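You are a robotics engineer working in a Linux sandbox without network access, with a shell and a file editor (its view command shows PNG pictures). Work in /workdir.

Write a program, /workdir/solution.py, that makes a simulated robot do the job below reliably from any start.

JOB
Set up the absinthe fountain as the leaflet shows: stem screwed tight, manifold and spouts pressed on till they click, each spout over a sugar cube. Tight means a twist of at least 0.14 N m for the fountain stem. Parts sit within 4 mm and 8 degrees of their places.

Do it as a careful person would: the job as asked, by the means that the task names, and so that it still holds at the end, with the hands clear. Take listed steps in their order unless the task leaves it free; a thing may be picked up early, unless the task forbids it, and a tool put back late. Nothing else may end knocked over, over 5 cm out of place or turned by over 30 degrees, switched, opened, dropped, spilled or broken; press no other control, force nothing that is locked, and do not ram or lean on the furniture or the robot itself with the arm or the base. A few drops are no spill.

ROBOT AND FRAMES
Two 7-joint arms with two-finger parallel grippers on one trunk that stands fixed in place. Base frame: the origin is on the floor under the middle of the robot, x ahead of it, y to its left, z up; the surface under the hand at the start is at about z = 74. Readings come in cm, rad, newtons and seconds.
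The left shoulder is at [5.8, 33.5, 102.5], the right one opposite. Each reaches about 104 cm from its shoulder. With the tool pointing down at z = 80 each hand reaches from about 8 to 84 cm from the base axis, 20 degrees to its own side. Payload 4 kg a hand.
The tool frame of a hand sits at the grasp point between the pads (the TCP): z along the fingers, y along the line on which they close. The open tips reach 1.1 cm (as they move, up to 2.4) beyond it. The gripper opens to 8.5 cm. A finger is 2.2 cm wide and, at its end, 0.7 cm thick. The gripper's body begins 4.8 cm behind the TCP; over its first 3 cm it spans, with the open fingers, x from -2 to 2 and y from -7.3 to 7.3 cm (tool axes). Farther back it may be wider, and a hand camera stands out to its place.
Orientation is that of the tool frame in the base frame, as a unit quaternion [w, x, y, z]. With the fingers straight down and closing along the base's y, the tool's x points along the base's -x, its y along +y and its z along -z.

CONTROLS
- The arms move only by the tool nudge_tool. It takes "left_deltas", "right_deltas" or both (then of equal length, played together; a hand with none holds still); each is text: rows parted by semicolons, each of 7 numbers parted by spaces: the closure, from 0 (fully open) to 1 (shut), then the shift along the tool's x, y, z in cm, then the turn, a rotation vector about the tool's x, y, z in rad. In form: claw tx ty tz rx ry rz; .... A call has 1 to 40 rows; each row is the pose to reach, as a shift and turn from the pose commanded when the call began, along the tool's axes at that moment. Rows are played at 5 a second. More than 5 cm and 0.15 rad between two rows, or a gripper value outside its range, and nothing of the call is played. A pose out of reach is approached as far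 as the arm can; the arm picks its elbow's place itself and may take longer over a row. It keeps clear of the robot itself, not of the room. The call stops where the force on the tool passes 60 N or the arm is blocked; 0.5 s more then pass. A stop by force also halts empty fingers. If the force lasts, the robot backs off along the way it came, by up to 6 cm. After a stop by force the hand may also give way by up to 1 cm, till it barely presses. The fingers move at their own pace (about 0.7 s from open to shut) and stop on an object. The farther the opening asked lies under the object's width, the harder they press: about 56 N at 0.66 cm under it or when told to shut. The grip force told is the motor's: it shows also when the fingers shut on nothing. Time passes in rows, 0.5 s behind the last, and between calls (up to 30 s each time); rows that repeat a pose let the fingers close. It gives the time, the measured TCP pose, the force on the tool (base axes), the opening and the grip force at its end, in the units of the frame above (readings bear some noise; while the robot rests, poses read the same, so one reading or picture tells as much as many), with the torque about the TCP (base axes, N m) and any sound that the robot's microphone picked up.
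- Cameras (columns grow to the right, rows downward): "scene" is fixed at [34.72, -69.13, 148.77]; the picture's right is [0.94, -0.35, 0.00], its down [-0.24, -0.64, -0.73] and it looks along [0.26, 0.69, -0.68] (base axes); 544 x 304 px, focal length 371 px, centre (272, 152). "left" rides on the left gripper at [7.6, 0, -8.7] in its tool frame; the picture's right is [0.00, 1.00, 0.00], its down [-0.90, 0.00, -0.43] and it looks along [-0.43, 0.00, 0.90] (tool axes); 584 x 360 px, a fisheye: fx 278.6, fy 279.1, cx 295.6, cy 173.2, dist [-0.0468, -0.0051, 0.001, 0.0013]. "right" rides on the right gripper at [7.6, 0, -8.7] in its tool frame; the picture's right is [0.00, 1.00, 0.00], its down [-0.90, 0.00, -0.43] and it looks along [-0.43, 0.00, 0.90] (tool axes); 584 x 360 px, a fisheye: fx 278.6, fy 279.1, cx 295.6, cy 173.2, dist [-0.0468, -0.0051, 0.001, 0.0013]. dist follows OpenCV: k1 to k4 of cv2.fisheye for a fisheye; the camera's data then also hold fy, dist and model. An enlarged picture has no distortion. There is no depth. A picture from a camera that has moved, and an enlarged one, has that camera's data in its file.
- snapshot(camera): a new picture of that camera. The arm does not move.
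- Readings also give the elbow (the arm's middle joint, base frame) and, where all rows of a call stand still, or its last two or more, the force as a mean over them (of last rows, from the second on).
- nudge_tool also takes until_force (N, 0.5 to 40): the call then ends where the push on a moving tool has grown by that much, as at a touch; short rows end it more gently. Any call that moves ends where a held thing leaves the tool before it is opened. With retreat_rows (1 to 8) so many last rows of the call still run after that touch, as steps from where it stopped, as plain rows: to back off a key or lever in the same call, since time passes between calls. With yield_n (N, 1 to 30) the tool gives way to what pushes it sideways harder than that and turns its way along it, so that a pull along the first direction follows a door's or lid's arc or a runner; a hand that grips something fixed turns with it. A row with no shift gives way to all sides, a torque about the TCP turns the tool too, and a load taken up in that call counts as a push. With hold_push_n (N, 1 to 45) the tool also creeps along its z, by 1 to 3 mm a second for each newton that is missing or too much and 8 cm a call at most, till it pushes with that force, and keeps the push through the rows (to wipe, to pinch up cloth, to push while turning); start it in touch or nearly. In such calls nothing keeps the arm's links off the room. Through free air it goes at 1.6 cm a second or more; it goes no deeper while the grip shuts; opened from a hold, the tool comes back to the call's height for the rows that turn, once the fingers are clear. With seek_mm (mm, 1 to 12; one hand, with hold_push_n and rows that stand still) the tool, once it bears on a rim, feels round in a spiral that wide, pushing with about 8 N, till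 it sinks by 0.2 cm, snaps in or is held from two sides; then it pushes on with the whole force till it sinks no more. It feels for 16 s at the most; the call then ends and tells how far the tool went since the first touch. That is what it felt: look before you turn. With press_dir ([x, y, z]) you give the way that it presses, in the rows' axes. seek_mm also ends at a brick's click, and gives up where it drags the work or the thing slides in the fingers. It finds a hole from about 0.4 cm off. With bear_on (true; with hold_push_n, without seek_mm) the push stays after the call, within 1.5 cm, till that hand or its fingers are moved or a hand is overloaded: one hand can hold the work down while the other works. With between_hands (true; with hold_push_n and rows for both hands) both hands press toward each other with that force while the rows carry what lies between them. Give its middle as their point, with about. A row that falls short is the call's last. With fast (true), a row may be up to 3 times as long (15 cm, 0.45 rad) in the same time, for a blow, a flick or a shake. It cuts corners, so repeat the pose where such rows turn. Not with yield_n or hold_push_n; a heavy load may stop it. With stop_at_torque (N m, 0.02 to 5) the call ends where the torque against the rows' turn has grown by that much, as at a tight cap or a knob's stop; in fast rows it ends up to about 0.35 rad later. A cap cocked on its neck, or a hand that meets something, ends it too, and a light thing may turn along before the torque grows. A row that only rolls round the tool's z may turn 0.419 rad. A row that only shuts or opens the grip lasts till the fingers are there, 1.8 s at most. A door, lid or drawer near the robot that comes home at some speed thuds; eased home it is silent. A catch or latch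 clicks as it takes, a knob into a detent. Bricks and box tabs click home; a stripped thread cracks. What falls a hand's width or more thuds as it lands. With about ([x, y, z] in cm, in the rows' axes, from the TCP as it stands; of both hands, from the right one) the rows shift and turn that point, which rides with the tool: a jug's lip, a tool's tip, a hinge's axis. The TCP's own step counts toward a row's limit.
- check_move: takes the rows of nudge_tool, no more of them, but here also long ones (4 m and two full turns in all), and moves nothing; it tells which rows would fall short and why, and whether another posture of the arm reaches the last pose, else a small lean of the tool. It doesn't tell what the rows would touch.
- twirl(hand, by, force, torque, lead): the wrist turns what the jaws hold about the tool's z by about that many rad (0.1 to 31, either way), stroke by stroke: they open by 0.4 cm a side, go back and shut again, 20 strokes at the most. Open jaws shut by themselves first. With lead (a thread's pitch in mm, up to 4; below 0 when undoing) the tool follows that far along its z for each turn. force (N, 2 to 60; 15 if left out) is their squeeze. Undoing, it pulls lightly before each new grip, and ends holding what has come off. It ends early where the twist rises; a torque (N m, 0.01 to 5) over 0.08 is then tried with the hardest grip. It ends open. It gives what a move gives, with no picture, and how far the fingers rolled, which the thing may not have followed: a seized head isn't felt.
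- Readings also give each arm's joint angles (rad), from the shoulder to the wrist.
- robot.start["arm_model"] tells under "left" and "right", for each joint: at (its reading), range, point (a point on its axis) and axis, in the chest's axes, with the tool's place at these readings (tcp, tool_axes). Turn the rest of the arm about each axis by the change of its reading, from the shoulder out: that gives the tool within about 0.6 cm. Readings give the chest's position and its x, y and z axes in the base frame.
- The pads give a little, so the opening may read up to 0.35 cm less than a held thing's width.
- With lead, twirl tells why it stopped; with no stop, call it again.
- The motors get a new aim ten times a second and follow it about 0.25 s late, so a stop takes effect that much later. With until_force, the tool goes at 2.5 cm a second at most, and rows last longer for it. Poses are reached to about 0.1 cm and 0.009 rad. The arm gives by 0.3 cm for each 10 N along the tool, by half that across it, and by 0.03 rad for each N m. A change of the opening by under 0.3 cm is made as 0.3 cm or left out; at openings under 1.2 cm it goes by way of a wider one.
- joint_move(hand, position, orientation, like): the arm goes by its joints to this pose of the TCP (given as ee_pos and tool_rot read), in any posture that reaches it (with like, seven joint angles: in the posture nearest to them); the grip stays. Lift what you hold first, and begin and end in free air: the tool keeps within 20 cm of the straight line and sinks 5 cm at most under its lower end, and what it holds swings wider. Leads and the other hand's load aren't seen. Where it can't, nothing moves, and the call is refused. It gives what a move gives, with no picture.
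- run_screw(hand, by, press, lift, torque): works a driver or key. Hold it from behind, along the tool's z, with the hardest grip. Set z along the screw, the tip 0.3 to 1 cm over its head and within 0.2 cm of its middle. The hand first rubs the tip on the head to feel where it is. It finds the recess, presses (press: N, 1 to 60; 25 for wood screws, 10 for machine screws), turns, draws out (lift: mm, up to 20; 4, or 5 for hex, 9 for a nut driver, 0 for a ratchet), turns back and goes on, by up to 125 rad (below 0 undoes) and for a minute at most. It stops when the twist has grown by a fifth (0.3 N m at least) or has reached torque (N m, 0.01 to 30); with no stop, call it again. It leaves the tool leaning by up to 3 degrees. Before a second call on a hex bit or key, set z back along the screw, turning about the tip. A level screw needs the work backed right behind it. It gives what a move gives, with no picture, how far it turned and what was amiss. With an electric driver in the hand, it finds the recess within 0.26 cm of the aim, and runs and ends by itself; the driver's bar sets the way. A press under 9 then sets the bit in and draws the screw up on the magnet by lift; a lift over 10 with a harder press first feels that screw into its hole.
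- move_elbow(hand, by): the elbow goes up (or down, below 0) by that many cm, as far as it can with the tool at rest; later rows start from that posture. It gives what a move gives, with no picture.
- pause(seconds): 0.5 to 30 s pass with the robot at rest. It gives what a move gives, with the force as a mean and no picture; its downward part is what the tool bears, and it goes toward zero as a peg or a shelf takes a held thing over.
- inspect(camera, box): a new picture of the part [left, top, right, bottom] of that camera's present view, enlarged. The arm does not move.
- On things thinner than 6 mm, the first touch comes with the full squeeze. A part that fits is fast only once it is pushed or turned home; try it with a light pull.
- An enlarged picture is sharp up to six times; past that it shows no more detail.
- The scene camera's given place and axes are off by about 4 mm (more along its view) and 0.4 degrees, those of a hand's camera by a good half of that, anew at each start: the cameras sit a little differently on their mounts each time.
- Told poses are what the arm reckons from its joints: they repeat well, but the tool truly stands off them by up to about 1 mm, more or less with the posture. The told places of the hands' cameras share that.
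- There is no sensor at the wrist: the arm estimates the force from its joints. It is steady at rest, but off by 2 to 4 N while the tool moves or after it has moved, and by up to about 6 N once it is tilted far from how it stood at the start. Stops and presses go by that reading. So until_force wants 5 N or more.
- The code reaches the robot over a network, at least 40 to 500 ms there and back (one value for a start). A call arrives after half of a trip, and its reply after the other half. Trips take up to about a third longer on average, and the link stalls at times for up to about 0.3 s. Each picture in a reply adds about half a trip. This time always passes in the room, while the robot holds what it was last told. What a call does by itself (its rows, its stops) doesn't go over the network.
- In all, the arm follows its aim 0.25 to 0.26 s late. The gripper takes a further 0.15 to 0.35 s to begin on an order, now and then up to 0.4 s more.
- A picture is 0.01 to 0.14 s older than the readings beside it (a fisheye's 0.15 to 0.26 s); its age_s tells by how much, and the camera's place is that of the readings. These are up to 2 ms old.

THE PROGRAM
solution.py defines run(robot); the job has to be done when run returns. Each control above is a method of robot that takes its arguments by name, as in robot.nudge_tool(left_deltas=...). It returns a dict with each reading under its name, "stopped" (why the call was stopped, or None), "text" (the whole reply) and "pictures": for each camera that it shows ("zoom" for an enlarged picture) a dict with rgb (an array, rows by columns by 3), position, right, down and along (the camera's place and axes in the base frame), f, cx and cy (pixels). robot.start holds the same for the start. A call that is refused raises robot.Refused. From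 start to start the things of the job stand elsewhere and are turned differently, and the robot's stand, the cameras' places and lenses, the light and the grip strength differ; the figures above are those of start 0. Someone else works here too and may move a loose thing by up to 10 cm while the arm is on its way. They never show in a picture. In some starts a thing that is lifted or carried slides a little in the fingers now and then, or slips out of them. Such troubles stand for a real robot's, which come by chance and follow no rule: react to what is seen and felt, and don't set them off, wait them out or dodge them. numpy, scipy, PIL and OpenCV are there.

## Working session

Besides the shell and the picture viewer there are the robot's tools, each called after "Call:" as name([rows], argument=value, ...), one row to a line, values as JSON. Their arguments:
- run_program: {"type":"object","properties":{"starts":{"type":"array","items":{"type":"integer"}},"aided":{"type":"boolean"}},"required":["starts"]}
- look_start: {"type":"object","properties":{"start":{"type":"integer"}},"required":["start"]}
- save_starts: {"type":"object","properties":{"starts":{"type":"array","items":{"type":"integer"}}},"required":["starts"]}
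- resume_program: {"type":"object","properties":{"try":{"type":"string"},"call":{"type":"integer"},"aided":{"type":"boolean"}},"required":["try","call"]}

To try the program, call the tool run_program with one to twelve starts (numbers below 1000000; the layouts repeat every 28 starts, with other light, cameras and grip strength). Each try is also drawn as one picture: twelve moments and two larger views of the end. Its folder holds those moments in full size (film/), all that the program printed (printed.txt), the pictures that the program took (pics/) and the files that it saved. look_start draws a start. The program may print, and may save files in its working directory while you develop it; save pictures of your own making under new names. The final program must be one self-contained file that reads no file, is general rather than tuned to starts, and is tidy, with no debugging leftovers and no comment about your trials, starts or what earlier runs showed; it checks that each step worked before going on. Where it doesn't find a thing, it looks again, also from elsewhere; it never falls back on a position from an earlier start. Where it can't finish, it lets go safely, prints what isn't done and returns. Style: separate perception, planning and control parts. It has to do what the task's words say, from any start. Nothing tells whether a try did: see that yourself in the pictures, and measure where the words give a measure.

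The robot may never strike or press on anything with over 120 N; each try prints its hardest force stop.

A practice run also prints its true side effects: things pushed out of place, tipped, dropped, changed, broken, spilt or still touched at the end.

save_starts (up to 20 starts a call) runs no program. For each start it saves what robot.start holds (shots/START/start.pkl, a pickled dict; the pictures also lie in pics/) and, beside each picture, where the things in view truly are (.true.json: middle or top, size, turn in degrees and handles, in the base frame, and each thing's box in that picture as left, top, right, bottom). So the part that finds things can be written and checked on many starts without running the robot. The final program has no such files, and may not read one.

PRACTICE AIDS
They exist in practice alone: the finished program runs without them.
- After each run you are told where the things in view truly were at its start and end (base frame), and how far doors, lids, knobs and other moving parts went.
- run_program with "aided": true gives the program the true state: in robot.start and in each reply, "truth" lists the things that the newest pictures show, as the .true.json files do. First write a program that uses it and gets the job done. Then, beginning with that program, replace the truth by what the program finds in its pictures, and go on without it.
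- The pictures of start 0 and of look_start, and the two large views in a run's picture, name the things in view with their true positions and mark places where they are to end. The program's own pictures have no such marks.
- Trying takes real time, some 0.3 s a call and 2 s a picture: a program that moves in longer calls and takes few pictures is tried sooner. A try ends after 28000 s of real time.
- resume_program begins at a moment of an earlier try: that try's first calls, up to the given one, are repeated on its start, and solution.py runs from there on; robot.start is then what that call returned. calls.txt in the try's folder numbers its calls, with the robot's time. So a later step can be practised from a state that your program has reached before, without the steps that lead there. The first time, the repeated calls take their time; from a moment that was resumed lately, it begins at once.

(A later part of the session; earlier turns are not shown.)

```bash
cd /workdir && tail -22 src/10_shapes.py; head -36 src/20_see.py; cat src/30_plan.py
```

```text
class Thing:
    """One thing in the room; it is `fitted` as part of the fountain and `missed` if not seen where it should be."""
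    kind: Kind
    pose: np.ndarray
    fitted: bool = False
    missed: bool = False

    @property
    def middle(self):
        return apply(self.pose, self.kind.middle)

    @property
    def top(self):
        return np.array([*self.middle[:2], self.surface()[:, 2].max() - 0.8])

    def surface(self):
        return apply(self.pose, self.kind.surface)

    def covers(self, point):
        """Whether a point lies within the thing's outline as seen from above."""
        return np.linalg.norm(self.surface()[:, :2] - point[:2], axis=1).min() < 0.6

# --------------------------------------------------------------- perception

COLOURS = ('grey', 'gold', 'red', 'wood', 'white')
COLOUR_SHARE = 0.35
CAMERA_MOUNT = np.array([[0.0, -0.9021, -0.4315, 7.6],
                         [1.0, 0.0, 0.0, 0.0],
                         [0.0, -0.4315, 0.9021, -8.7],
                         [0.0, 0.0, 0.0, 1.0]])


def ramp(value, zero, one):
    return np.clip((value - zero) / (one - zero), 0, 1)


def colour_maps(rgb):
    """How well each pixel fits each of COLOURS."""
    rgb = cv2.GaussianBlur(rgb.astype(np.float32), (0, 0), 0.7)
    red, green, blue = np.moveaxis(np.log(rgb + 12), -1, 0)
    warm, greenish = red - green, 2 * green - red - blue
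    grey = ramp(greenish, 0.25, 0.12) * ramp(warm, 0.24, 0.16) * ramp(warm, -0.14, -0.05)
    maps = {'grey': grey,
            'gold': ramp(greenish, 0.1, 0.25) * ramp(warm, -0.05, 0.05),
            'red': ramp(greenish, -0.08, -0.2) * ramp(warm, 0.25, 0.4),
            'wood': ramp(greenish, 0.15, 0.06) * ramp(warm, 0.1, 0.17) * ramp(warm, 0.5, 0.4),
            'white': grey * ramp(warm, 0.18, 0.1) * ramp(rgb[..., 1], 110, 190)}
    return [maps[colour] for colour in COLOURS]


def edge_map(rgb, valid, blur):
    """Thin edges as their strength times the cosine and sine of twice their direction."""
    roots = np.sqrt(rgb.astype(np.float32) + 10)
    roots = cv2.GaussianBlur(2.2 * roots - 1.2 * roots.mean(axis=2, keepdims=True), (0, 0), blur)
    dx, dy = cv2.Sobel(roots, -1, 1, 0) / 8, cv2.Sobel(roots, -1, 0, 1) / 8
    doubled = np.sum(dx * dx - dy * dy + 2j * dx * dy, axis=2)
    size, angle = np.sqrt(np.abs(doubled)), np.angle(doubled) / 2
    rows, columns = np.indices(size.shape, np.float32)
# ----------------------------------------------------------------- planning

FULL_GAP = 8.5
BACK, RISE = 8.0, 6.0
LEANS = (0, 0.26, 0.52, 0.7)


def tip_reach(gap):
    """How far the fingertips stand beyond the TCP at an opening."""
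    return np.interp(gap, [0, 2, 4, 6, 7.5, FULL_GAP], [2.45, 2.46, 2.28, 1.93, 1.5, 1.13])


def hand_balls(gap):
    """Balls (x, y, z, radius) in the tool frame that cover the hand."""
    tip, half = tip_reach(gap), gap / 2
    finger = [(x, half + out, tip - back, radius) for x in (-0.65, 0, 0.65)
              for out, back, radius in ((0.35, 0.4, 0.45), (0.65, 1.2, 0.7))]
    finger += [(0, half + 0.6, tip - 2.4, 1.15), (0, half + 0.8, tip - 3.8, 1.4), (0, half + 1.9, tip - 5.2, 1.4),
               (0, half * 0.55 + 3.6, -5.8, 1.6), (0, half * 0.25 + 4.9, -7.9, 1.8)]
    body = [(0, 0, -6.6, 2.2), (0, 0, -10.0, 3.9), (8.0, 0, -9.8, 2.2), (5.0, 0, -11.5, 1.8), (-4.2, 0, -10.0, 2.8)]
    body += [(5.6, y, -15.4, 2.6) for y in (-2.6, 0, 2.6)] + [(0, 0, -back, 4.8) for back in (14, 18, 22, 26, 31)]
    return np.array(finger + [(x, -y, z, r) for x, y, z, r in finger] + body)


def shells(balls):
    """Points all round each ball."""
    return balls[:, None, :3] + balls[:, None, 3:] * unit(np.array(list(itertools.product((-1, 0, 1), repeat=3))))


def finger_shells(gap):
    """Points round the parts of the hand that its own camera sees; the space between the pads stays free."""
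    balls = hand_balls(gap)
    balls = balls[balls[:, 2] > -7]
    points, side = shells(balls), np.sign(balls[:, 1:2])
    points[..., 1] += side * np.maximum(0, gap / 2 - side * points[..., 1])
    return points


class Kinematics:
    """An arm as shoulder, elbow and wrist, solved with the elbow up."""

    def __init__(self, model, chest):
        points, axes = np.array(model['point']), np.array(model['axis'])
        corners = np.array([points[1], points[3], points[5], model['tcp']])
        links = np.diff(corners, axis=0)
        self.shoulder = np.array(chest) + [points[0, 0], points[0, 1], points[1, 2]]
        self.lengths = np.linalg.norm(links, axis=1)
        self.signs = np.ones(7)
        self.signs[0] = np.sign(axes[0, 2])
        self.signs[2::2] = np.sign(np.sum(axes[2::2] * links, axis=1))
        self.limits = np.array(model['range']) + [0.12, -0.12]
        self.flange = np.eye(4)
        self.flange[:3, :3] = np.round(self.forward(model['at'])[0][:3, :3].T @ np.array(model['tool_axes']).T)

    def forward(self, joints):
        """The tool's pose and the places of shoulder, elbow and wrist."""
        q = self.signs * joints
        pose, places = shift(*self.shoulder), []
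        for k, length in enumerate(self.lengths):
            places.append(pose[:3, 3])
            pose = pose @ turn(z=q[2 * k]) @ turn(y=q[2 * k + 1]) @ shift(z=length)
        return pose @ turn(z=q[6]) @ self.flange, np.array(places)

    def span(self, bend):
        upper, fore, _ = self.lengths
        return np.sqrt(upper ** 2 + fore ** 2 + 2 * upper * fore * np.cos(bend))

    def wrist(self, pose):
        return pose[:3, 3] - self.lengths[2] * pose[:3, 2] - self.shoulder

    def solve(self, pose):
        """The joint angles for a tool pose, or None where it is out of reach."""
        upper, fore, _ = self.lengths
        wrist = self.wrist(pose)
        cosine = (wrist @ wrist - upper ** 2 - fore ** 2) / (2 * upper * fore)
        if abs(cosine) >= 1:
            return None
        bend, swing = np.arccos(cosine), np.arctan2(wrist[1], wrist[0])
        lean = np.arctan2(np.hypot(*wrist[:2]), wrist[2]) - np.arctan2(fore * np.sin(bend), upper + fore * cosine)
        rest = (turn(z=swing) @ turn(y=lean + bend)).T @ pose @ self.flange.T
        for flip in (1, -1):
            joints = self.signs * [swing, lean, 0, bend, np.arctan2(flip * rest[1, 2], flip * rest[0, 2]),
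                                   flip * np.arccos(np.clip(rest[2, 2], -1, 1)),
                                   np.arctan2(flip * rest[2, 1], -flip * rest[2, 0])]
            if abs(joints[4]) < 2.0 and np.all((joints > self.limits[:, 0]) & (joints < self.limits[:, 1])):
                return joints
        return None

    def raised(self, joints, height):
        """The posture with the tool higher up, drawn in as far as the reach asks."""
        pose = lifted(self.forward(joints)[0], height)
        wrist = self.wrist(pose)
        room = np.sqrt(max(self.span(0.4) ** 2 - wrist[2] ** 2, 1.0))
        pose[:2, 3] -= wrist[:2] * max(0.0, 1 - room / np.hypot(*wrist[:2]))
        higher = self.solve(pose)
        return higher if higher is not None and np.abs(higher - joints).max() < 1.5 else None

    def balls(self, joints, gap, load=None):
        """Balls in the base frame that cover arm, hand and load (points in the tool frame)."""
        pose, (shoulder, elbow, wrist) = self.forward(joints)
        balls = hand_balls(gap)
        if load is not None:
            balls = np.vstack([balls, np.c_[load, np.full(len(load), 0.3)]])
        links = np.vstack([np.linspace(shoulder, elbow, 6)[2:], np.linspace(elbow, wrist, 5)])
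        return np.vstack([np.c_[apply(pose, balls[:, :3]), balls[:, 3]], np.c_[links, np.full(len(links), 5.5)]])


class Space:
    """What a hand has to keep clear of: things, the other arm and the table."""

    def __init__(self, things, balls=None, floor=TABLE):
        self.tree = cKDTree(np.vstack([[[0, 0, 0]]] + [thing.surface() for thing in things]))
        self.balls, self.floor = balls, floor

    def with_balls(self, balls):
        other = copy.copy(self)
        other.balls = balls
        return other

    def gaps(self, balls):
        """The room round each ball, the table left aside."""
        room = self.tree.query(balls[:, :3], distance_upper_bound=15)[0].clip(max=15) - balls[:, 3]
        if self.balls is not None:
            apart = np.linalg.norm(balls[:, None, :3] - self.balls[:, :3], axis=2) - self.balls[:, 3]
            room = np.minimum(room, apart.min(axis=1) - balls[:, 3])
        return room

    def clearance(self, balls):
        return min(self.gaps(balls).min(), (balls[:, 2] - balls[:, 3]).min() - self.floor)

    def hides(self, eye, point, spare):
        """Whether a thing stands in the line of sight, up to `spare` before its end."""
        ray = np.linspace(eye, point - unit(point - eye) * spare, 25)
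        return self.gaps(np.c_[ray, np.zeros(len(ray))]).min() < 1.5


def plan_route(arm, start, goal, space, gap, load):
    """The postures to pass on the way to `goal`, each reached by a straight joint move."""
    def room(joints):
        return space.clearance(arm.balls(joints, gap, load))

    ends = [(arm.forward(q)[0][:3, 3], room(q)) for q in (start, goal)]

    def passable(a, b):
        path = np.linspace(a, b, 4 + int(np.abs((b - a) * [4, 4, 2, 3, 1.5, 2, 1]).sum() * 5))
        places = np.array([arm.forward(q)[0][:3, 3] for q in path])
        if places[:, 2].min() < min(places[0, 2], places[-1, 2]) - 3.0:
            return False
        if np.linalg.norm(places - np.linspace(places[0], places[-1], len(path)), axis=1).max() > 14:
            return False
        return all(room(q) >= min([3.0] + [free - 0.3 + 0.2 * np.linalg.norm(place - end) for end, free in ends])
                   for q, place in zip(path, places))

    if passable(start, goal):
        return [goal]
    for height in (4, 8, 14, 22, 30):
        for shares in ((0.5,), (0, 1), (0, 0.5, 1), (0, 0.25, 0.5, 0.75, 1)):
            stops = [arm.raised(start + share * (goal - start), height) for share in shares]
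            route = [start] + [stop for stop in stops if stop is not None] + [goal]
            if all(passable(a, b) for a, b in zip(route, route[1:])):
                return route[1:]
    return None
```

```bash
cd /workdir && cat src/35_grasps.py src/40_control.py
```

```text
def plan_view(arm, joints, point, height, space, gap, load=None):
    """A tool pose that looks down on `point` from `height` above it, or None."""
    out = unit((point - arm.shoulder) * [1, 1, 0])
    options = []
    for lean, yaw in itertools.product((0.2, 0.4, 0.6, 0.0, -0.25), around(12)):
        tool = shift(*point) @ turn(*np.cross(out, UP) * lean) @ turn(z=yaw) @ DOWN @ shift(z=-height / np.cos(lean))
        posture = arm.solve(tool)
        if posture is not None and posture[3] > 0.4 and space.clearance(arm.balls(posture, gap, load)) > 2:
            hidden = space.hides(apply(tool, CAMERA_MOUNT[:3, 3]), point, 9)
            options.append((abs(lean - 0.15) * 6 + abs(posture[6]) + 0.2 * np.abs(posture - joints).max() + 4 * hidden, tool))
    return min(options, key=lambda option: option[0])[1] if options else None


def plan_lookout(arm, tool, point, space, gap, load):
    """A pose near `tool` from which the camera sees `point` past the load."""
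    outward, axis = unit(tool[:3, 0] * [1, 1, 0]), shift(*point)
    for aside, rise, yaw in itertools.product((6, 3, 0), (RISE, RISE + 4), (0, 0.6, -0.6)):
        lookout = axis @ turn(z=yaw) @ shift(*rise * UP - aside * outward) @ inverse(axis) @ tool
        posture = arm.solve(lookout)
        if posture is not None and space.clearance(arm.balls(posture, gap, load)) > 2:
            return lookout
    return lifted(tool, RISE)


@dataclass(eq=False)
class Grasp:
    """A way to hold a thing: `pose` is the tool's in the thing's frame."""
    pose: np.ndarray
    width: float
    squeeze: float
    opening: float
    cost: float
    fits: bool


def pinches(frame, width, depth, pitches, squeeze=1.0, spare=2.0, cost=0.0, fits=True):
    """Grasps that close along the y of `frame`, their tips `depth` beyond its origin, each leaning by a pitch."""
    return [Grasp(frame @ turn(y=pitch) @ shift(z=depth - tip_reach(width)), width, squeeze,
                  min(FULL_GAP, width + spare), cost + 3 * abs(pitch), fits and abs(pitch) < 0.55) for pitch in pitches]


def touches(frames, gap):
    """Ways to set the fingertips, `gap` apart, on the origin of each frame; leaning, they touch with their corners."""
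    return [Grasp(frame @ turn(y=pitch) @ shift(1.1 * bool(pitch), 0, -tip_reach(gap)), gap, 0, gap, 5 * pitch, True)
            for frame in frames for pitch in LEANS[:3]]


def from_above(height, yaw=0.0):
    return shift(z=height) @ turn(z=yaw) @ DOWN


def from_aside(height):
    """Frames that point at the axis of a round thing, with the camera toward its foot or its top."""
    return [shift(z=height) @ turn(y=np.pi / 2) @ turn(z=yaw) for yaw in (0, np.pi)]


def spout_grasps():
    """By the head from above, best with the nozzle toward the camera; from the flanks as it lies."""
    grasps = []
    for yaw in (0, np.pi):
        grasps += pinches(shift(x=0.45) @ from_above(0.8, yaw), 1.4, 0.5, (0, 0.17, -0.17), spare=1.4,
                          cost=0.0 if yaw else 2.0)
        for side, pitch in itertools.product((1, -1), LEANS[:3]):
            flank = turn(x=side * np.pi / 2) @ turn(z=yaw)
            across = flank @ turn(z=np.pi / 2)
            depth = (0.6 - 1.1 * np.sin(pitch)) / np.cos(pitch)
            lead = (across @ turn(y=pitch))[2, 2]
            grasps += pinches(shift(VALVE_OFFSET, 0, 1.18) @ flank, 2.53, depth, [pitch], fits=False)
            grasps += pinches(shift(3.045, 0, 0.1 + lead) @ across, 7.49, depth, [pitch], cost=1.0, fits=False)
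    return grasps


GRASPS = {
    STEM: pinches(from_above(10.95), 2.76, 2.1, [0]) + [
        grasp for frame in from_aside(5.4) for depth, cost in ((1.3, 0), (0.85, 0.5), (0.6, 1))
        for grasp in pinches(frame, 2.6, depth, LEANS[:3], spare=2.4, cost=cost, fits=False)],
    GLASS: pinches(from_above(8.5), 5.6, 1.6, LEANS, squeeze=0.5),
    GRILLE: pinches(from_above(1.3), 5.72, 0.6, LEANS),
    CUBE: pinches(from_above(1.0), 1.6, 0.65, [0], 0.35, 1.0) + pinches(from_above(1.15), 1.6, 0.45, LEANS[1:3], 0.35, 1.0),
    MANIFOLD: [grasp for yaw in around(24)[:12] for grasp in pinches(from_above(4.2, yaw), 4.78, 1.1, LEANS[:3])],
    SPOUT: spout_grasps(),
    SEAL: pinches(shift(y=1.75) @ from_above(2.75), 1.3, 0.55, LEANS[:3], squeeze=0.6, spare=1.0),
    GLOBE: pinches(from_above(10.4), 5.64, 0.7, LEANS, squeeze=0.5),
    LID: pinches(from_above(3.25), 1.8, 0.8, LEANS),
}
TOUCHES = {
    MANIFOLD: touches([from_above(5.0, yaw) for yaw in around(12)[:6]], 3.75),
    SPOUT: touches([shift(x=0.45) @ from_above(1.35, yaw) for yaw in (0, np.pi)], 0.0),
    SEAL: touches([from_above(3.0)], 3.4),
}


@dataclass(eq=False)
class Stance:
    """An arm with a grasp on a thing at `pose`."""
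    cost: float
    arm: Kinematics
    grasp: Grasp
    pose: np.ndarray

    @property
    def tool(self):
        return self.pose @ self.grasp.pose


def poses_alike(kind, pose):
    """The poses in which a thing looks and sits as in this one."""
    return [pose @ turn(z=angle) for angle in around(round(2 * np.pi / kind.period) if kind.period else 24)]


def strain(arm, tool, grasp, space):
    """How awkward it is to come to a tool pose and to lift from it; infinite where it can't be done."""
    tips = [(x, side * (grasp.width / 2 + y), tip_reach(grasp.width)) for x in (-1.1, 1.1) for y in (0, 0.7) for side in (-1, 1)]
    if tool[2, 2] > 0.4 or apply(tool, tips)[:, 2].min() < TABLE + 0.1:
        return np.inf
    postures = []
    for pose in (lifted(tool, RISE), tool, tool @ shift(z=-BACK)):
        postures.append(arm.solve(pose))
        if postures[-1] is None or np.abs(postures[-1] - postures[0]).max() > 1.0:
            return np.inf
    balls = arm.balls(postures[1], grasp.opening)
    if (balls[:, 2] - balls[:, 3]).min() < TABLE - 0.05:
        return np.inf
    ways = [0 * UP, 2 * UP, RISE * UP, *np.outer((-2, -5, -BACK), tool[:3, 2])]
    room = space.gaps(np.vstack([balls + [*way, 0] for way in ways])).min()
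    if room < 0.05:
        return np.inf
    hidden = space.hides(apply(tool @ shift(z=-BACK), CAMERA_MOUNT[:3, 3]), apply(tool, [0, 0, 2]), 7)
    bend = min(posture[3] for posture in postures)
    return 1.5 * max(0, 1.8 - room) + 5 * max(0, 0.6 - bend) + 0.15 * abs(postures[1][6]) + hidden


def stances(holds, kind, pose, space):
    """The best stance on a thing at `pose` for each (arm, grasp) that has one."""
    found = {}
    for arm, grasp in holds:
        best = min((Stance(grasp.cost + strain(arm, alike @ grasp.pose, grasp, space), arm, grasp, alike)
                    for alike in poses_alike(kind, pose)), key=lambda stance: stance.cost)
        if best.cost < np.inf:
            found[arm, grasp] = best
    return found


def plan_meeting(kind, give, take, space):
    """Where one arm holds a thing upright for the other to take: both their stances, or None."""
    heading = give.grasp.pose[:3, 2]
    if give.arm is take.arm or abs(heading[2]) > 0.6:
        return None
    side = np.sign(give.arm.shoulder[1])
    options = []
    for z, x, y, forward in itertools.product((16, 22, 28), (40, 48), (0, -10, 10, -20), (0.2, 0.7)):
        pose = shift(x, y, TABLE + z) @ turn(z=side * (forward - np.pi / 2) - np.arctan2(heading[1], heading[0]))
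        postures = [give.arm.solve(pose @ give.grasp.pose @ shift(z=-back)) for back in (0, BACK)]
        if any(posture is None for posture in postures) or np.abs(postures[0] - postures[1]).max() > 1:
            continue
        balls = give.arm.balls(postures[0], give.grasp.width, apply(inverse(give.grasp.pose), kind.surface[::5]))
        if min(space.clearance(balls), space.clearance(give.arm.balls(postures[1], give.grasp.opening))) < 4:
            continue
        beside = space.with_balls(give.arm.balls(postures[0], give.grasp.width))
        for taken in stances([(take.arm, take.grasp)], kind, pose, beside).values():
            options.append((Stance(0, give.arm, give.grasp, pose), taken))
        if len(options) > 3:
            break
    return min(options, key=lambda pair: pair[1].cost, default=None)


@dataclass
class Transfer:
    """A pick and a placing, with a handover between them if `meeting` is given."""
    pick: Stance
    place: Stance
    meeting: tuple = None
    final: bool = True


def join(kind, picks, places, space):
    """The easiest transfer from one of the picks to one of the places, or None."""
    pairs = sorted(itertools.product(picks.values(), places.values()), key=lambda pair: pair[0].cost + pair[1].cost)
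    for pick, place in pairs:
        if pick.arm is place.arm and pick.grasp is place.grasp:
            return Transfer(pick, place)
    for pick, place in pairs:
        meeting = plan_meeting(kind, pick, place, space)
        if meeting:
            return Transfer(pick, place, meeting)
    return None


def free_poses(kind, rest, space):
    """Poses in which a thing rests on the table with room all round; the handiest first."""
    spots = np.array([(x, y, TABLE + 1, kind.radius) for x in range(36, 68, 4) for y in range(-32, 44, 4)], float)
    room = space.gaps(spots)
    order = np.argsort(0.1 * np.hypot(spots[:, 0] - 42, spots[:, 1]) - room.clip(max=5))
    yaws = around(6) if kind.period or abs(rest[2, 2]) < 0.9 else [0]
    return [shift(*spots[k, :2], TABLE) @ turn(z=yaw) @ rest for k in order if room[k] > 1.5 for yaw in yaws][:90]


def plan_setting_aside(arm, grasp, kind, space):
    """A stance in which an arm can put what it holds on the table."""
    for rest in [*kind.rests, shift(z=-kind.surface[:, 2].min())]:
        for pose in free_poses(kind, rest, space)[:30]:
            for stance in stances([(arm, grasp)], kind, pose, space).values():
                return stance
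    raise Trouble(f'there is no room to put the {kind.name} down')


def plan_transfer(arms, thing, goal, space, misgivings):
    """The next transfer that brings a thing to `goal`: there itself, or to a place on the table on the way.

    `misgivings` counts how often each (arm, grasp) has been tried in vain.
    """
    kind = thing.kind
    holds = list(itertools.product(arms, GRASPS[kind]))
    picks = stances(holds, kind, thing.pose, space)
    places = stances([hold for hold in holds if hold[1].fits], kind, goal, space)
    if not picks or not places:
        raise Trouble(f'no hand gets at the {kind.name}' + (' or its place' if picks else ''))
    for hold, stance in [*picks.items(), *places.items()]:
        stance.cost += 0.4 * misgivings[hold] ** 2
    transfer = join(kind, picks, places, space)
    if transfer:
        return transfer
    for rest in sorted(kind.rests, key=lambda rest: -rest[2, :3] @ thing.pose[2, :3]):
        for pose in free_poses(kind, rest, space):
            puts = stances(picks, kind, pose, space)
            if puts and join(kind, stances(holds, kind, pose, space), places, space):
                hold = min(puts, key=lambda hold: picks[hold].cost + puts[hold].cost)
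                return Transfer(picks[hold], puts[hold], final=False)
    raise Trouble(f'there is no way to bring the {kind.name} to its place')


# ------------------------------------------------------------------ control

class Hand:
    """One arm with its gripper and its camera."""

    def __init__(self, robot, side, readings):
        self.robot, self.side, self.readings = robot, side, readings
        self.arm = Kinematics(robot.start['arm_model'][side], robot.start['chest position'])
        self.outward = np.sign(self.arm.shoulder[1])
        self.home = shift(33, 46 * self.outward, TABLE + 32) @ turn(z=0.9 * self.outward) @ DOWN
        self.aim = self.pose
        self.claw = float(np.clip(1 - self.gap / FULL_GAP, 0, 1))
        self.mount_error, self.calibrated = np.eye(4), False
        self.held = self.hold = self.grasp = None
        self.clicked = False

    def read(self, name):
        return np.array(self.readings[f'{self.side}_{name}'], float)

    @property
    def pose(self):
        w, x, y, z = self.read('tool_rot')
        pose = shift(*self.read('ee_pos'))
        pose[:3, :3] = Rotation.from_quat([x, y, z, w]).as_matrix()
        return pose

    @property
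    def gap(self):
        return float(self.read('finger_gap'))

    @property
    def joints(self):
        return self.read('joint angles')

    @property
    def force(self):
        return self.read('contact_force')

    def load(self):
        """Points of the held thing in the tool frame."""
        return None if self.held is None else apply(self.hold, self.held.kind.surface[::5])

    def tool_for(self, pose):
        """The tool pose that puts the held thing at `pose`."""
        return pose @ inverse(self.hold)

    def balls(self):
        return self.arm.balls(self.joints, self.gap, self.load())

    def feels(self, grasp):
        """Whether the fingers are closed on something as wide as the grasp expects."""
        return abs(self.gap - grasp.width) < 0.55 and self.read('gripper_force') > 1.5

    def call(self, control, **arguments):
        try:
            reply = getattr(self.robot, control)(**arguments)
        except self.robot.Refused as refusal:
            raise Refusal(f'{control} was refused: {refusal}') from None
        self.readings.update(reply)
        self.clicked |= 'snap' in str(reply.get('heard'))
        if self.held is not None:
            thing = self.held
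            thing.pose = self.pose @ self.hold
            if 'left the tool' in str(reply['stopped']) or not self.feels(self.grasp):
                self.held, self.aim = None, self.pose
                raise Lost(thing, f'the {thing.kind.name} slipped out of the {self.side} hand')
        return reply

    def play(self, poses, **options):
        """Plays tool poses as rows, and keeps track of the commanded pose."""
        steps = [inverse(self.aim) @ pose for pose in poses]
        rows = [[self.claw, *step[:3, 3], *rotation_vector(step)] for step in steps]
        text = '; '.join(' '.join(f'{value:.4f}' for value in row) for row in rows)
        reply = self.call('nudge_tool', **{f'{self.side}_deltas': text}, **options)
        self.aim = poses[-1] if not reply['stopped'] and distance(self.pose, poses[-1]) < 2.2 else self.pose
        return reply

    def line(self, target, step=2.0, **options):
        """Moves the tool straight toward a pose, and tells whether nothing stopped it."""
        way = inverse(self.aim) @ target
        spin = rotation_vector(way)
        count = int(min(40, 1 + max(np.linalg.norm(way[:3, 3]) / step, np.linalg.norm(spin) / 0.1)))
        poses = [self.aim @ shift(*way[:3, 3] * share) @ turn(*spin * share) for share in np.arange(1, count + 1) / count]
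        return not self.play(poses, **options)['stopped']

    def move(self, target, step=2.0, **options):
        if not self.line(target, step, **options) or distance(self.pose, target) > 0.5:
            raise Trouble(f'the {self.side} hand did not get where it should')

    def grip(self, gap):
        self.claw = float(np.clip(1 - gap / FULL_GAP, 0, 1))
        self.play([self.aim])

    def take(self, thing, grasp):
        """Closes the fingers on a thing."""
        self.grip(grasp.width - grasp.squeeze)
        if not self.feels(grasp):
            self.grip(grasp.opening)
            raise Lost(thing, f'the {self.side} fingers did not close on the {thing.kind.name}')
        self.held, self.hold, self.grasp = thing, inverse(self.pose) @ thing.pose, grasp

    def release(self):
        self.held = None
        self.grip(self.grasp.opening)

    def withdraw(self, target):
        """Moves out to a pose; fingers that come off something can end the first try early."""
        if not self.line(target):
            self.line(target)

    def back_off(self):
        self.withdraw(self.aim @ shift(z=-BACK))

    def swing(self, joints, pose=None, splits=2):
        """Moves by the joints to a posture; a move that is refused is split in two."""
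        pose = self.arm.forward(joints)[0] if pose is None else pose
        x, y, z, w = Rotation.from_matrix(pose[:3, :3]).as_quat().tolist()
        try:
            reply = self.call('joint_move', hand=self.side, position=pose[:3, 3].tolist(),
                              orientation=[w, x, y, z], like=joints.tolist())
        except Refusal:
            if not splits:
                raise
            self.swing((self.joints + joints) / 2, None, splits - 1)
            self.swing(joints, pose, splits - 1)
            return
        self.aim = self.pose if reply['stopped'] else pose
        if reply['stopped']:
            raise Trouble(f'the {self.side} arm was stopped on its way: {reply["stopped"]}')

    def travel(self, target, space):
        """Goes to a tool pose by a way that is clear."""
        goal = self.arm.solve(target)
        route = None if goal is None else plan_route(self.arm, self.joints, goal, space, self.gap, self.load())
        if route is None:
            raise Trouble(f'the {self.side} arm finds no clear way')
        for stop in route[:-1]:
            self.swing(stop)
        self.swing(goal, target)

    def touch_down(self, target):
        """Lowers the tool gently toward a pose; returns how far above it something stopped it."""
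        self.line(target, step=0.15, until_force=6)
        return self.pose[2, 3] - target[2, 3]

    def press(self, limit):
        """Presses down, giving way sideways, till a click or till the force is at its limit; then eases off."""
        free = self.force
        self.touch_down(lifted(self.aim, -2.0))
        for _ in range(16):
            x, y, push = self.force - free
            if self.clicked or push > limit:
                break
            self.play([shift(0.015 * x, 0.015 * y, -min(0.4, 0.03 * (limit + 4 - push))) @ self.aim] * 3)
        self.line(self.pose, step=0.4)

    def twirl(self, torque, lead):
        """Turns what stands between the fingers for some strokes, and tells whether the twist rose to `torque`."""
        reply = self.call('twirl', hand=self.side, by=25, force=20, torque=torque, lead=lead)
        self.aim = self.pose
        return 'rose to the torque' in str(reply['stopped'])

    def view(self, picture, covers):
        fingers = apply(self.pose, finger_shells(self.gap))
        return View(picture, self.pose, self.mount_error, np.vstack([fingers, shells(covers)]))

    def snapshot(self, covers):
        return self.view(self.call('snapshot', camera=self.side)['pictures'][self.side], covers)

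    def inspect(self, point, radius, covers):
        """An enlarged view of what lies within `radius` of a point."""
        lens = Lens(self.robot.start['pictures'][self.side], self.pose @ CAMERA_MOUNT)
        half = np.clip(lens.focal[0] * radius / np.linalg.norm(point - lens.eye), 30, 170)
        centre = lens.project(point).clip(half, lens.size - 1 - half)
        box = np.r_[centre - half, centre + half].round().astype(int).tolist()
        return self.view(self.call('inspect', camera=self.side, box=box)['pictures']['zoom'], covers)
```

```bash
cd /workdir && cat src/45_place.py; cat dev/debug.py dev/short.py dev/e1.py; cat tools/build.sh tools/cl.py
```

```text
# ------------------------------------------------- looking round the workplace

STOCK = {LEAFLET: 1, BASE: 1, BLOCK: 1, SEAL: 1, SPOUT: 2, GLOBE: 1, GLASS: 2, STEM: 1, MANIFOLD: 1,
         GRILLE: 2, LID: 1, CUBE: 2}
TABLE_LOW, TABLE_HIGH = np.array([26.0, -50.0]), np.array([102.0, 72.0])
SURVEYS = [[(x, y) for y, way in ((48, 1), (21, -1), (-33, 1), (-6, -1)) for x in (44, 62, 79)[::way]],
           [(x, y) for y, way in ((58, 1), (34, -1), (10, 1), (-40, 1), (-16, -1)) for x in (38, 54, 72)[::way]]]


class Workplace:
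    """The things on the table as far as they are known, and the looking that keeps this true."""

    def __init__(self, hands):
        self.hands, self.things = hands, []

    def other(self, hand):
        return self.hands[hand is self.hands[0]]

    def nearest_hands(self, point):
        return sorted(self.hands, key=lambda hand: np.linalg.norm(point - hand.arm.shoulder))

    def loose(self, kind):
        return [thing for thing in self.things if thing.kind is kind and not thing.fitted]

    def space(self, hand=None, without=None):
        """What is in a hand's way; till the leaflet is found, that is all up to its height."""
        apart = [without] + [each.held for each in self.hands]
        return Space([thing for thing in self.things if thing not in apart], hand and self.other(hand).balls(),
                     TABLE if self.loose(LEAFLET) else TABLE + 25)

    def park(self, hand):
        if distance(hand.pose, hand.home) > 1:
            hand.travel(hand.home, self.space(hand))

    def go(self, hand, tool):
        self.park(self.other(hand))
        hand.travel(tool, self.space(hand))

    def covers(self, hand, point, thing=None):
        """Balls round what the hands put between a camera and a point, but for the thing looked at."""
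        eye = apply(hand.pose, CAMERA_MOUNT[:3, 3])
        other = self.other(hand)
        balls = other.arm.balls(other.joints, other.gap)
        if hand.held not in (None, thing):
            points = hand.held.surface()[::3]
            balls = np.vstack([balls, np.c_[points, np.full(len(points), 0.7)]])
        return balls[np.linalg.norm(balls[:, :3] - eye, axis=1) < np.linalg.norm(point - eye) + 0.5]

    def look_down(self, hand, point, height):
        """Takes a hand to where it looks down on a point, and tells whether there is such a place."""
        tool = plan_view(hand.arm, hand.joints, point, height, self.space(), hand.gap, hand.load())
        if tool is not None:
            self.go(hand, tool)
        return tool is not None

    def overview(self, points, low=TABLE_LOW, high=TABLE_HIGH):
        """Views from above on some points of the table, put together."""
        views = []
        for point in np.c_[points, np.full(len(points), TABLE)]:
            for height, hand in itertools.product((29.5, 37), self.nearest_hands(point)):
                if self.look_down(hand, point, height):
                    views.append(hand.snapshot(self.covers(hand, point)))
                    break
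        if not views:
            raise Trouble('no hand gets a view of the table')
        return Overview(views, np.maximum(low, TABLE_LOW), np.minimum(high, TABLE_HIGH))

    def overviews(self, near):
        """Ever more overviews: round a point if one is given, then of the whole table."""
        for angles in () if near is None else (around(4), around(4) + np.pi / 4):
            points = near[:2] + 10 * np.c_[np.cos(angles), np.sin(angles)]
            yield self.overview(points.clip((38, -42), (82, 62)), near[:2] - 22, near[:2] + 22)
        for points in SURVEYS:
            yield self.overview(points)

    def missing(self):
        counts = {kind: count - sum(thing.kind is kind for thing in self.things) for kind, count in STOCK.items()}
        return {kind: count for kind, count in counts.items() if count}

    def take_stock(self, near=None):
        """Looks till all things are found, or till there is nowhere else to look from."""
        for overview in self.overviews(near):
            for kind, count in self.missing().items():
                self.things += overview.identify(kind, count, self.things)
            if not self.missing():
                break

    def close_up(self, hand, thing, point, radius=None):
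        return hand.inspect(point, radius or thing.kind.radius + 1.5, self.covers(hand, point, thing))

    def sight(self, hand, thing, doubt, point=None, radius=None):
        """Measures a thing's pose in an enlarged view of it, or of its part round `point`."""
        point = thing.middle if point is None else point
        pose, score = fit(thing.kind, thing.pose, [self.close_up(hand, thing, point, radius)], doubt, shift(*point))
        if score < thing.kind.least_score:
            raise Lost(thing, f'the {thing.kind.name} is not where it was')
        return pose

    def sight_between_fingers(self, hand, thing):
        """Corrects the pose of a resting thing that the fingers stand round."""
        view = self.close_up(hand, thing, thing.middle)
        pose, score = fit(thing.kind, thing.pose, [view], resting_doubt(thing, 0.14))
        if score > judge(thing.kind, thing.pose, [view])[0]:
            thing.pose = pose

    def sight_offered(self, hand, thing):
        """Measures the pose of what the other hand holds out."""
        pose, score = fit_sparingly(thing.kind, thing.pose, [self.close_up(hand, thing, thing.middle)],
                                    [0.25, 0.25, 0, 0, 0, 0], [0.3, 0.3, 0.2, 0.03, 0.03, 0], shift(*thing.middle))
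        if score < thing.kind.least_score:
            raise Trouble(f'the {thing.kind.name} does not show where it is held out')
        return pose

    def sight_held(self, hand, gain=0.01):
        """Measures how the held thing sits between the fingers; a new pose must fit better by `gain`."""
        thing = hand.held
        view, spin = self.close_up(hand, thing, thing.middle), 0.015 * bool(thing.kind.period)
        pose, score = fit_sparingly(thing.kind, thing.pose, [view], [0.1, 0.05, 0, 0, 0, spin],
                                    [0.2, 0.04, 0.18, 0.012, 0.06, spin], hand.pose @ shift(z=1.5))
        if score > judge(thing.kind, thing.pose, [view])[0] + gain:
            thing.pose, hand.hold = pose, inverse(hand.pose) @ pose

    def viewpoints(self, thing):
        """Hands that look at a thing: first from where they are, then from other places."""
        yield from [hand for hand in self.hands if np.linalg.norm(hand.pose[:3, 3] - thing.top) < 14]
        for height, hand in itertools.product((9, 16), self.nearest_hands(thing.top)):
            if self.look_down(hand, thing.top, height):
                yield hand

    def sightings(self, thing):
        """The poses in which a fitted thing shows from one viewpoint after another."""
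        spin = 0.04 * bool(thing.kind.period)
        for hand in itertools.islice(self.viewpoints(thing), 3):
            view = self.close_up(hand, thing, thing.top)
            pose, score = fit_sparingly(thing.kind, thing.pose, [view], [0.25, 0.25, 0, 0, 0, spin],
                                        [0.3, 0.3, 0.35, 0.05, 0.05, spin], shift(*thing.top))
            if score > thing.kind.least_score:
                yield pose

    def calibrate(self, hand, misgivings):
        """Finds how a hand's camera sits on its mount, by looking at one upright round thing from all round."""
        def awkwardness(thing):
            return abs(np.hypot(*(thing.middle - hand.arm.shoulder)[:2]) - 48) + 50 * misgivings[thing.kind]

        thing = min((thing for kind in (GRILLE, SEAL, LID, MANIFOLD) for thing in self.loose(kind)
                     if tilt_of(thing.pose) < 0.1), key=awkwardness, default=None)
        if thing is None:
            raise Trouble('there is nothing to calibrate the cameras on')
        misgivings[thing.kind] += 1
        x, y, _ = thing.top - hand.arm.shoulder
        hand.mount_error, views = np.eye(4), []
        self.park(self.other(hand))
        for k, (back, aside) in enumerate([(9, 0), (23, 7), (9, 0), (23, -7)] * 2):
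            for more in (0, 4, 8):
                yaw = np.arctan2(y, x) + hand.outward * (0.4 + k * np.pi / 4)
                tool = shift(*thing.top) @ turn(z=yaw) @ DOWN @ shift(0, aside, -back - more)
                posture = hand.arm.solve(tool)
                if posture is not None and self.space(hand).clearance(hand.arm.balls(posture, hand.gap)) > 2:
                    self.go(hand, tool)
                    views.append(self.close_up(hand, thing, thing.middle))
                    break
        hand.mount_error, hand.calibrated = estimate_mount_error(views, thing), True
        misgivings.clear()



# ---- dev only: logging
import time as _time, pickle as _pickle, traceback as _tb, sys as _sys
np.set_printoptions(precision=2,suppress=True,linewidth=200)
def LOG(*a):
    with open('log.txt','a') as f: f.write(' '.join(map(str,a))+'\n')
_print=print
def print(*a): LOG('!!',*a);_print(*a)
_call=Hand.call
_N=[0];_TRUTH=[[]];_REC=[]
_f=lambda v,n=2:' '.join(f'{x:.{n}f}' for x in v)
def _logged(s,control,**kw):
    _N[0]+=1;got=[]
    class R:
        Refused=s.robot.Refused
        def __getattr__(_,n):
            def g(**k): r=getattr(real,n)(**k);got.append(r);return r
            return g
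    real=s.robot;s.robot=R()
    try: return _call(s,control,**kw)
    except Trouble as e:
        LOG('#'+str(_N[0]),s.side[0],control,'TROUBLE',e);raise
    finally:
        s.robot=real
        if got:
            r=got[0]
            if control in('snapshot','inspect'):
                _TRUTH[0]=r.get('truth') or []
                if r.get('heard'): LOG(f"#{_N[0]} {control} heard: {r['heard']}")
            else:
                extra=[l for l in r['text'].split('\n') if not l.startswith(('t:','left_','right_','chest','left joints','right joints'))]
                extra=[l.replace("the force on the tool changed by as much as was asked; the commanded pose now lies on the row's line, as far along as the tool got","UNTIL")[:330] for l in extra]
                o=' '.join(f'{k}={v}' for k,v in kw.items() if k not in('hand','position','orientation','like') and 'deltas' not in k)
                LOG(f"#{_N[0]} {r.get('t')} {s.side[0]} {control[:5]} {o} p={_f(s.pose[:3,3])} F={_f(s.force,1)} g={s.gap}/{s.read('gripper_force')} {' | '.join(extra)}")
Hand.call=_logged
_LONG={'base':'fountain base','glass':'absinthe glass','grille':'sugar grille','cube':'sugar cube','spout':'drip spout','seal':'rubber seal','globe':'water globe','lid':'fountain lid','stem':'fountain stem','manifold':'manifold'}
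_BOX={'base':(0,0,1.5),'glass':(0,0,4.4),'grille':(0,0,.85),'cube':(0,0,.8),'spout':(3.125,0,.475),'seal':(0,0,1.5),'globe':(0,0,5.5),'lid':(0,0,2.05),'stem':(0,0,6.2),'manifold':(0,0,2.5)}
def _vs(kind,pose):
    c=apply(pose,_BOX[kind.name]);ts=[t for t in _TRUTH[0] if t['name']==_LONG[kind.name]]
    o=f'c={_f(c)} tilt={np.degrees(tilt_of(pose)):.1f} yaw={np.degrees(yaw_of(pose)):.1f}'
    if ts:
        t=min(ts,key=lambda t:np.linalg.norm(c-t['centre']));o+=f" | TRUE d={_f(c-t['centre'])} tilt={t['tilt']} yaw={t['yaw']} z={t['foot_top_z']}"
    return o
def _note(kind,pose,P,s,v,doubt,pivot,who,extra=''):
    LOG(f"#{_N[0]}    {who[1]}/{who[0]} {kind.name} s={s:.2f} (was {judge(kind,pose,[v])[0]:.2f}{extra}) moved {_f(apply(P,kind.middle)-apply(pose,kind.middle))} {np.degrees(np.linalg.norm(rotation_vector(P@inverse(pose)))):.1f}deg",_vs(kind,P))
    im=v.rgb[:,:,::-1].copy();im[~v.valid]//=2
    for u in v.project(kind.edges(P,v.eye)[0]): cv2.circle(im,(int(u[0]*16),int(u[1]*16)),14,(0,0,255),-1,cv2.LINE_AA,4)
    cv2.putText(im,f'{_N[0]} {who[1]} {s:.2f}',(4,24),0,0.8,(0,255,255),2);cv2.imwrite(f'v{_N[0]:04d}.jpg',im)
    _REC.append(dict(n=_N[0],who=who,kind=kind.name,pose=pose,P=P,s=s,doubt=doubt,pivot=pivot,truth=[t for t in _TRUTH[0] if t['name']==_LONG[kind.name]],
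        view={k:(cv2.imencode('.png',np.uint8(x))[1] if k in('rgb','valid') else x) for k,x in v.__dict__.items() if k not in('edges','colours')}))
_fit=fit;_LAST=[]
def fit(kind,pose,views,doubt,pivot=None):
    P,s=_fit(kind,pose,views,doubt,pivot);_LAST[:]=_LAST[-1:]+[s]
    who=[_sys._getframe(k).f_code.co_name for k in(1,2)]
    if who[0].startswith('sight'): _note(kind,pose,P,s,views[0],doubt,pivot,who)
    return P,s
_fs=fit_sparingly
def fit_sparingly(kind,pose,views,usual,unusual,pivot):
    P,s=_fs(kind,pose,views,usual,unusual,pivot)
    _note(kind,pose,P,s,views[0],(usual,unusual),pivot,[_sys._getframe(k).f_code.co_name for k in(1,2)],f' {_LAST[0]:.2f}/{_LAST[1]:.2f}')
    return P,s
_pt=plan_transfer
def plan_transfer(arms,thing,*a,**k):
    T=_pt(arms,thing,*a,**k);nm=lambda st:'LR'[int(st.arm.shoulder[1]<0)]+f'{st.cost:.1f} w{st.grasp.width} tilt {180-np.degrees(tilt_of(st.tool)):.0f}'
    LOG('== plan',thing.kind.name,_f(thing.middle,1),nm(T.pick),'meet' if T.meeting else '>',nm(T.place),'final' if T.final else 'relay',_f(T.place.pose[:3,3],1));return T
_id=Overview.identify
def _identify(s,kind,count,known):
    r=_id(s,kind,count,known);LOG('== found',kind.name,[(_f(t.middle,1),round(np.degrees(tilt_of(t.pose)))) for t in r]);return r
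Overview.identify=_identify
_run=run
def run(robot):
    t=_time.time()
    try: _run(robot)
    except Exception: LOG(_tb.format_exc());_print(_tb.format_exc()[-600:])
    LOG('== real',round(_time.time()-t),'calls',_N[0]);_pickle.dump(_REC,open('rec.pkl','wb'))

# ---- dev only: leave out glasses, grilles and cubes
_ls=leaflet_steps
def leaflet_steps(base): return [s for s in _ls(base) if s.kind not in (GLASS,GRILLE,CUBE)]

def T(h,name='rubber seal'):
    r=h.call('snapshot',camera=h.side)
    return [(t['name'][-5:],t['centre'],t['tilt'],t['foot_top_z']) for t in r['truth'] if t['name'] in(name,'fountain base')]
def run(robot):
    rd=dict(robot.start);h=Hand(robot,'left',rd);h.claw=1-0.7/8.5
    P=h.pose;P[:3,3]=46.01,16.70,97.0
    LOG('==',T(h))
    for x,y in((0,0),(.15,0),(0,-.15),(-.2,.15),(-.1,-.1)):
        h.line(shift(x,y)@P,step=.3)
        h.touch_down(shift(x,y,-1.5)@P)
        h.play([h.aim]*3,hold_push_n=10,seek_mm=3);h.aim=h.pose
        LOG('== seek',x,y,T(h))
        h.line(lifted(h.aim,97.1-h.aim[2,3]),step=.3)
    for x,y in((.15,0),(0,-.15),(-.2,.15)):
        h.line(shift(x,y)@P,step=.3)
        h.touch_down(shift(x,y,-1.5)@P)
        A=h.aim
        for a0 in range(0,40,8):
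            A=lifted(A,h.pose[2,3]-A[2,3]-0.1)
            h.play([shift(*(0.007*k*np.array([np.cos(k*.8),np.sin(k*.8)])))@A for k in range(a0+1,a0+9)],hold_push_n=7)
            if h.pose[2,3]<96.1: break
        h.aim=h.pose
        LOG('== spiral',x,y,T(h))
        h.line(lifted(h.aim,97.1-h.aim[2,3]),step=.3)
#!/bin/bash
cd /workdir; cat src/*.py > solution.py; for f in "$@"; do cat dev/$f.py >> solution.py; done; python3 -c "import solution" && wc -l solution.py; rm -rf __pycache__
#!/usr/bin/env python3
# cl.py RUN kind [maxlines] [regex]: compact log of the steps of one kind
import sys,re,glob
run,kind=sys.argv[1:3];mx=int(sys.argv[3]) if len(sys.argv)>3 else 40;rx=sys.argv[4] if len(sys.argv)>4 else '.'
on=False;n=0
for l in open(glob.glob(f'/workdir/runs/{run}')[-1]+'/log.txt'):
    l=l.rstrip()
    if l.startswith('== plan'): on=l.split()[2]==kind or kind=='all';n=0
    if not on: continue
    m=re.match(r'#(\d+)\s+(\w+)/(\w+) (\w+) s=(\S+) \(was (.*?)\) moved (\S+ \S+ \S+) (\S+)deg c=(\S+ \S+ \S+) tilt=(\S+) yaw=(\S+)(?: \| TRUE d=(\S+ \S+ \S+) tilt=(\S+) yaw=(\S+) z=\[(\S+),)?',l)
    if m:
        g=m.groups();o=f"{g[0]} {g[1][:6]}/{g[2][6:10]} {g[3][:4]} {g[4]}({g[5]}) mv {g[6]} {g[7]} t{g[9]}"+(f" |d {g[11]} t{g[12]} z{g[14]}" if g[11] else '')
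        o=o.replace('0.','.')
    else:
        m=re.match(r'#(\d+) \S+ (\w) (\w+) (.*?) ?p=(\S+ \S+ \S+) F=(\S+ \S+ \S+) g=(\S+) ?(.*)',l)
        if m:
            g=m.groups();ex=re.sub(r'stopped in row \d+ \(\w+ hand\): ','',g[7])[:70]
            if not(ex or 'until_force=6' in g[3] or 'until_force=8' in g[3] or abs(float(g[5].split()[2]))>6 or rx=='ALL'): continue
            o=f"{g[0]} {g[1]} {g[3].replace('until_force=','uf')[:8]} p {g[4]} F {g[5]} g{g[6]} {ex}"
        else: o=l[:150]
    if rx!='ALL' and not re.search(rx,o): continue
    n+=1
    if n<=mx: print(o)
```

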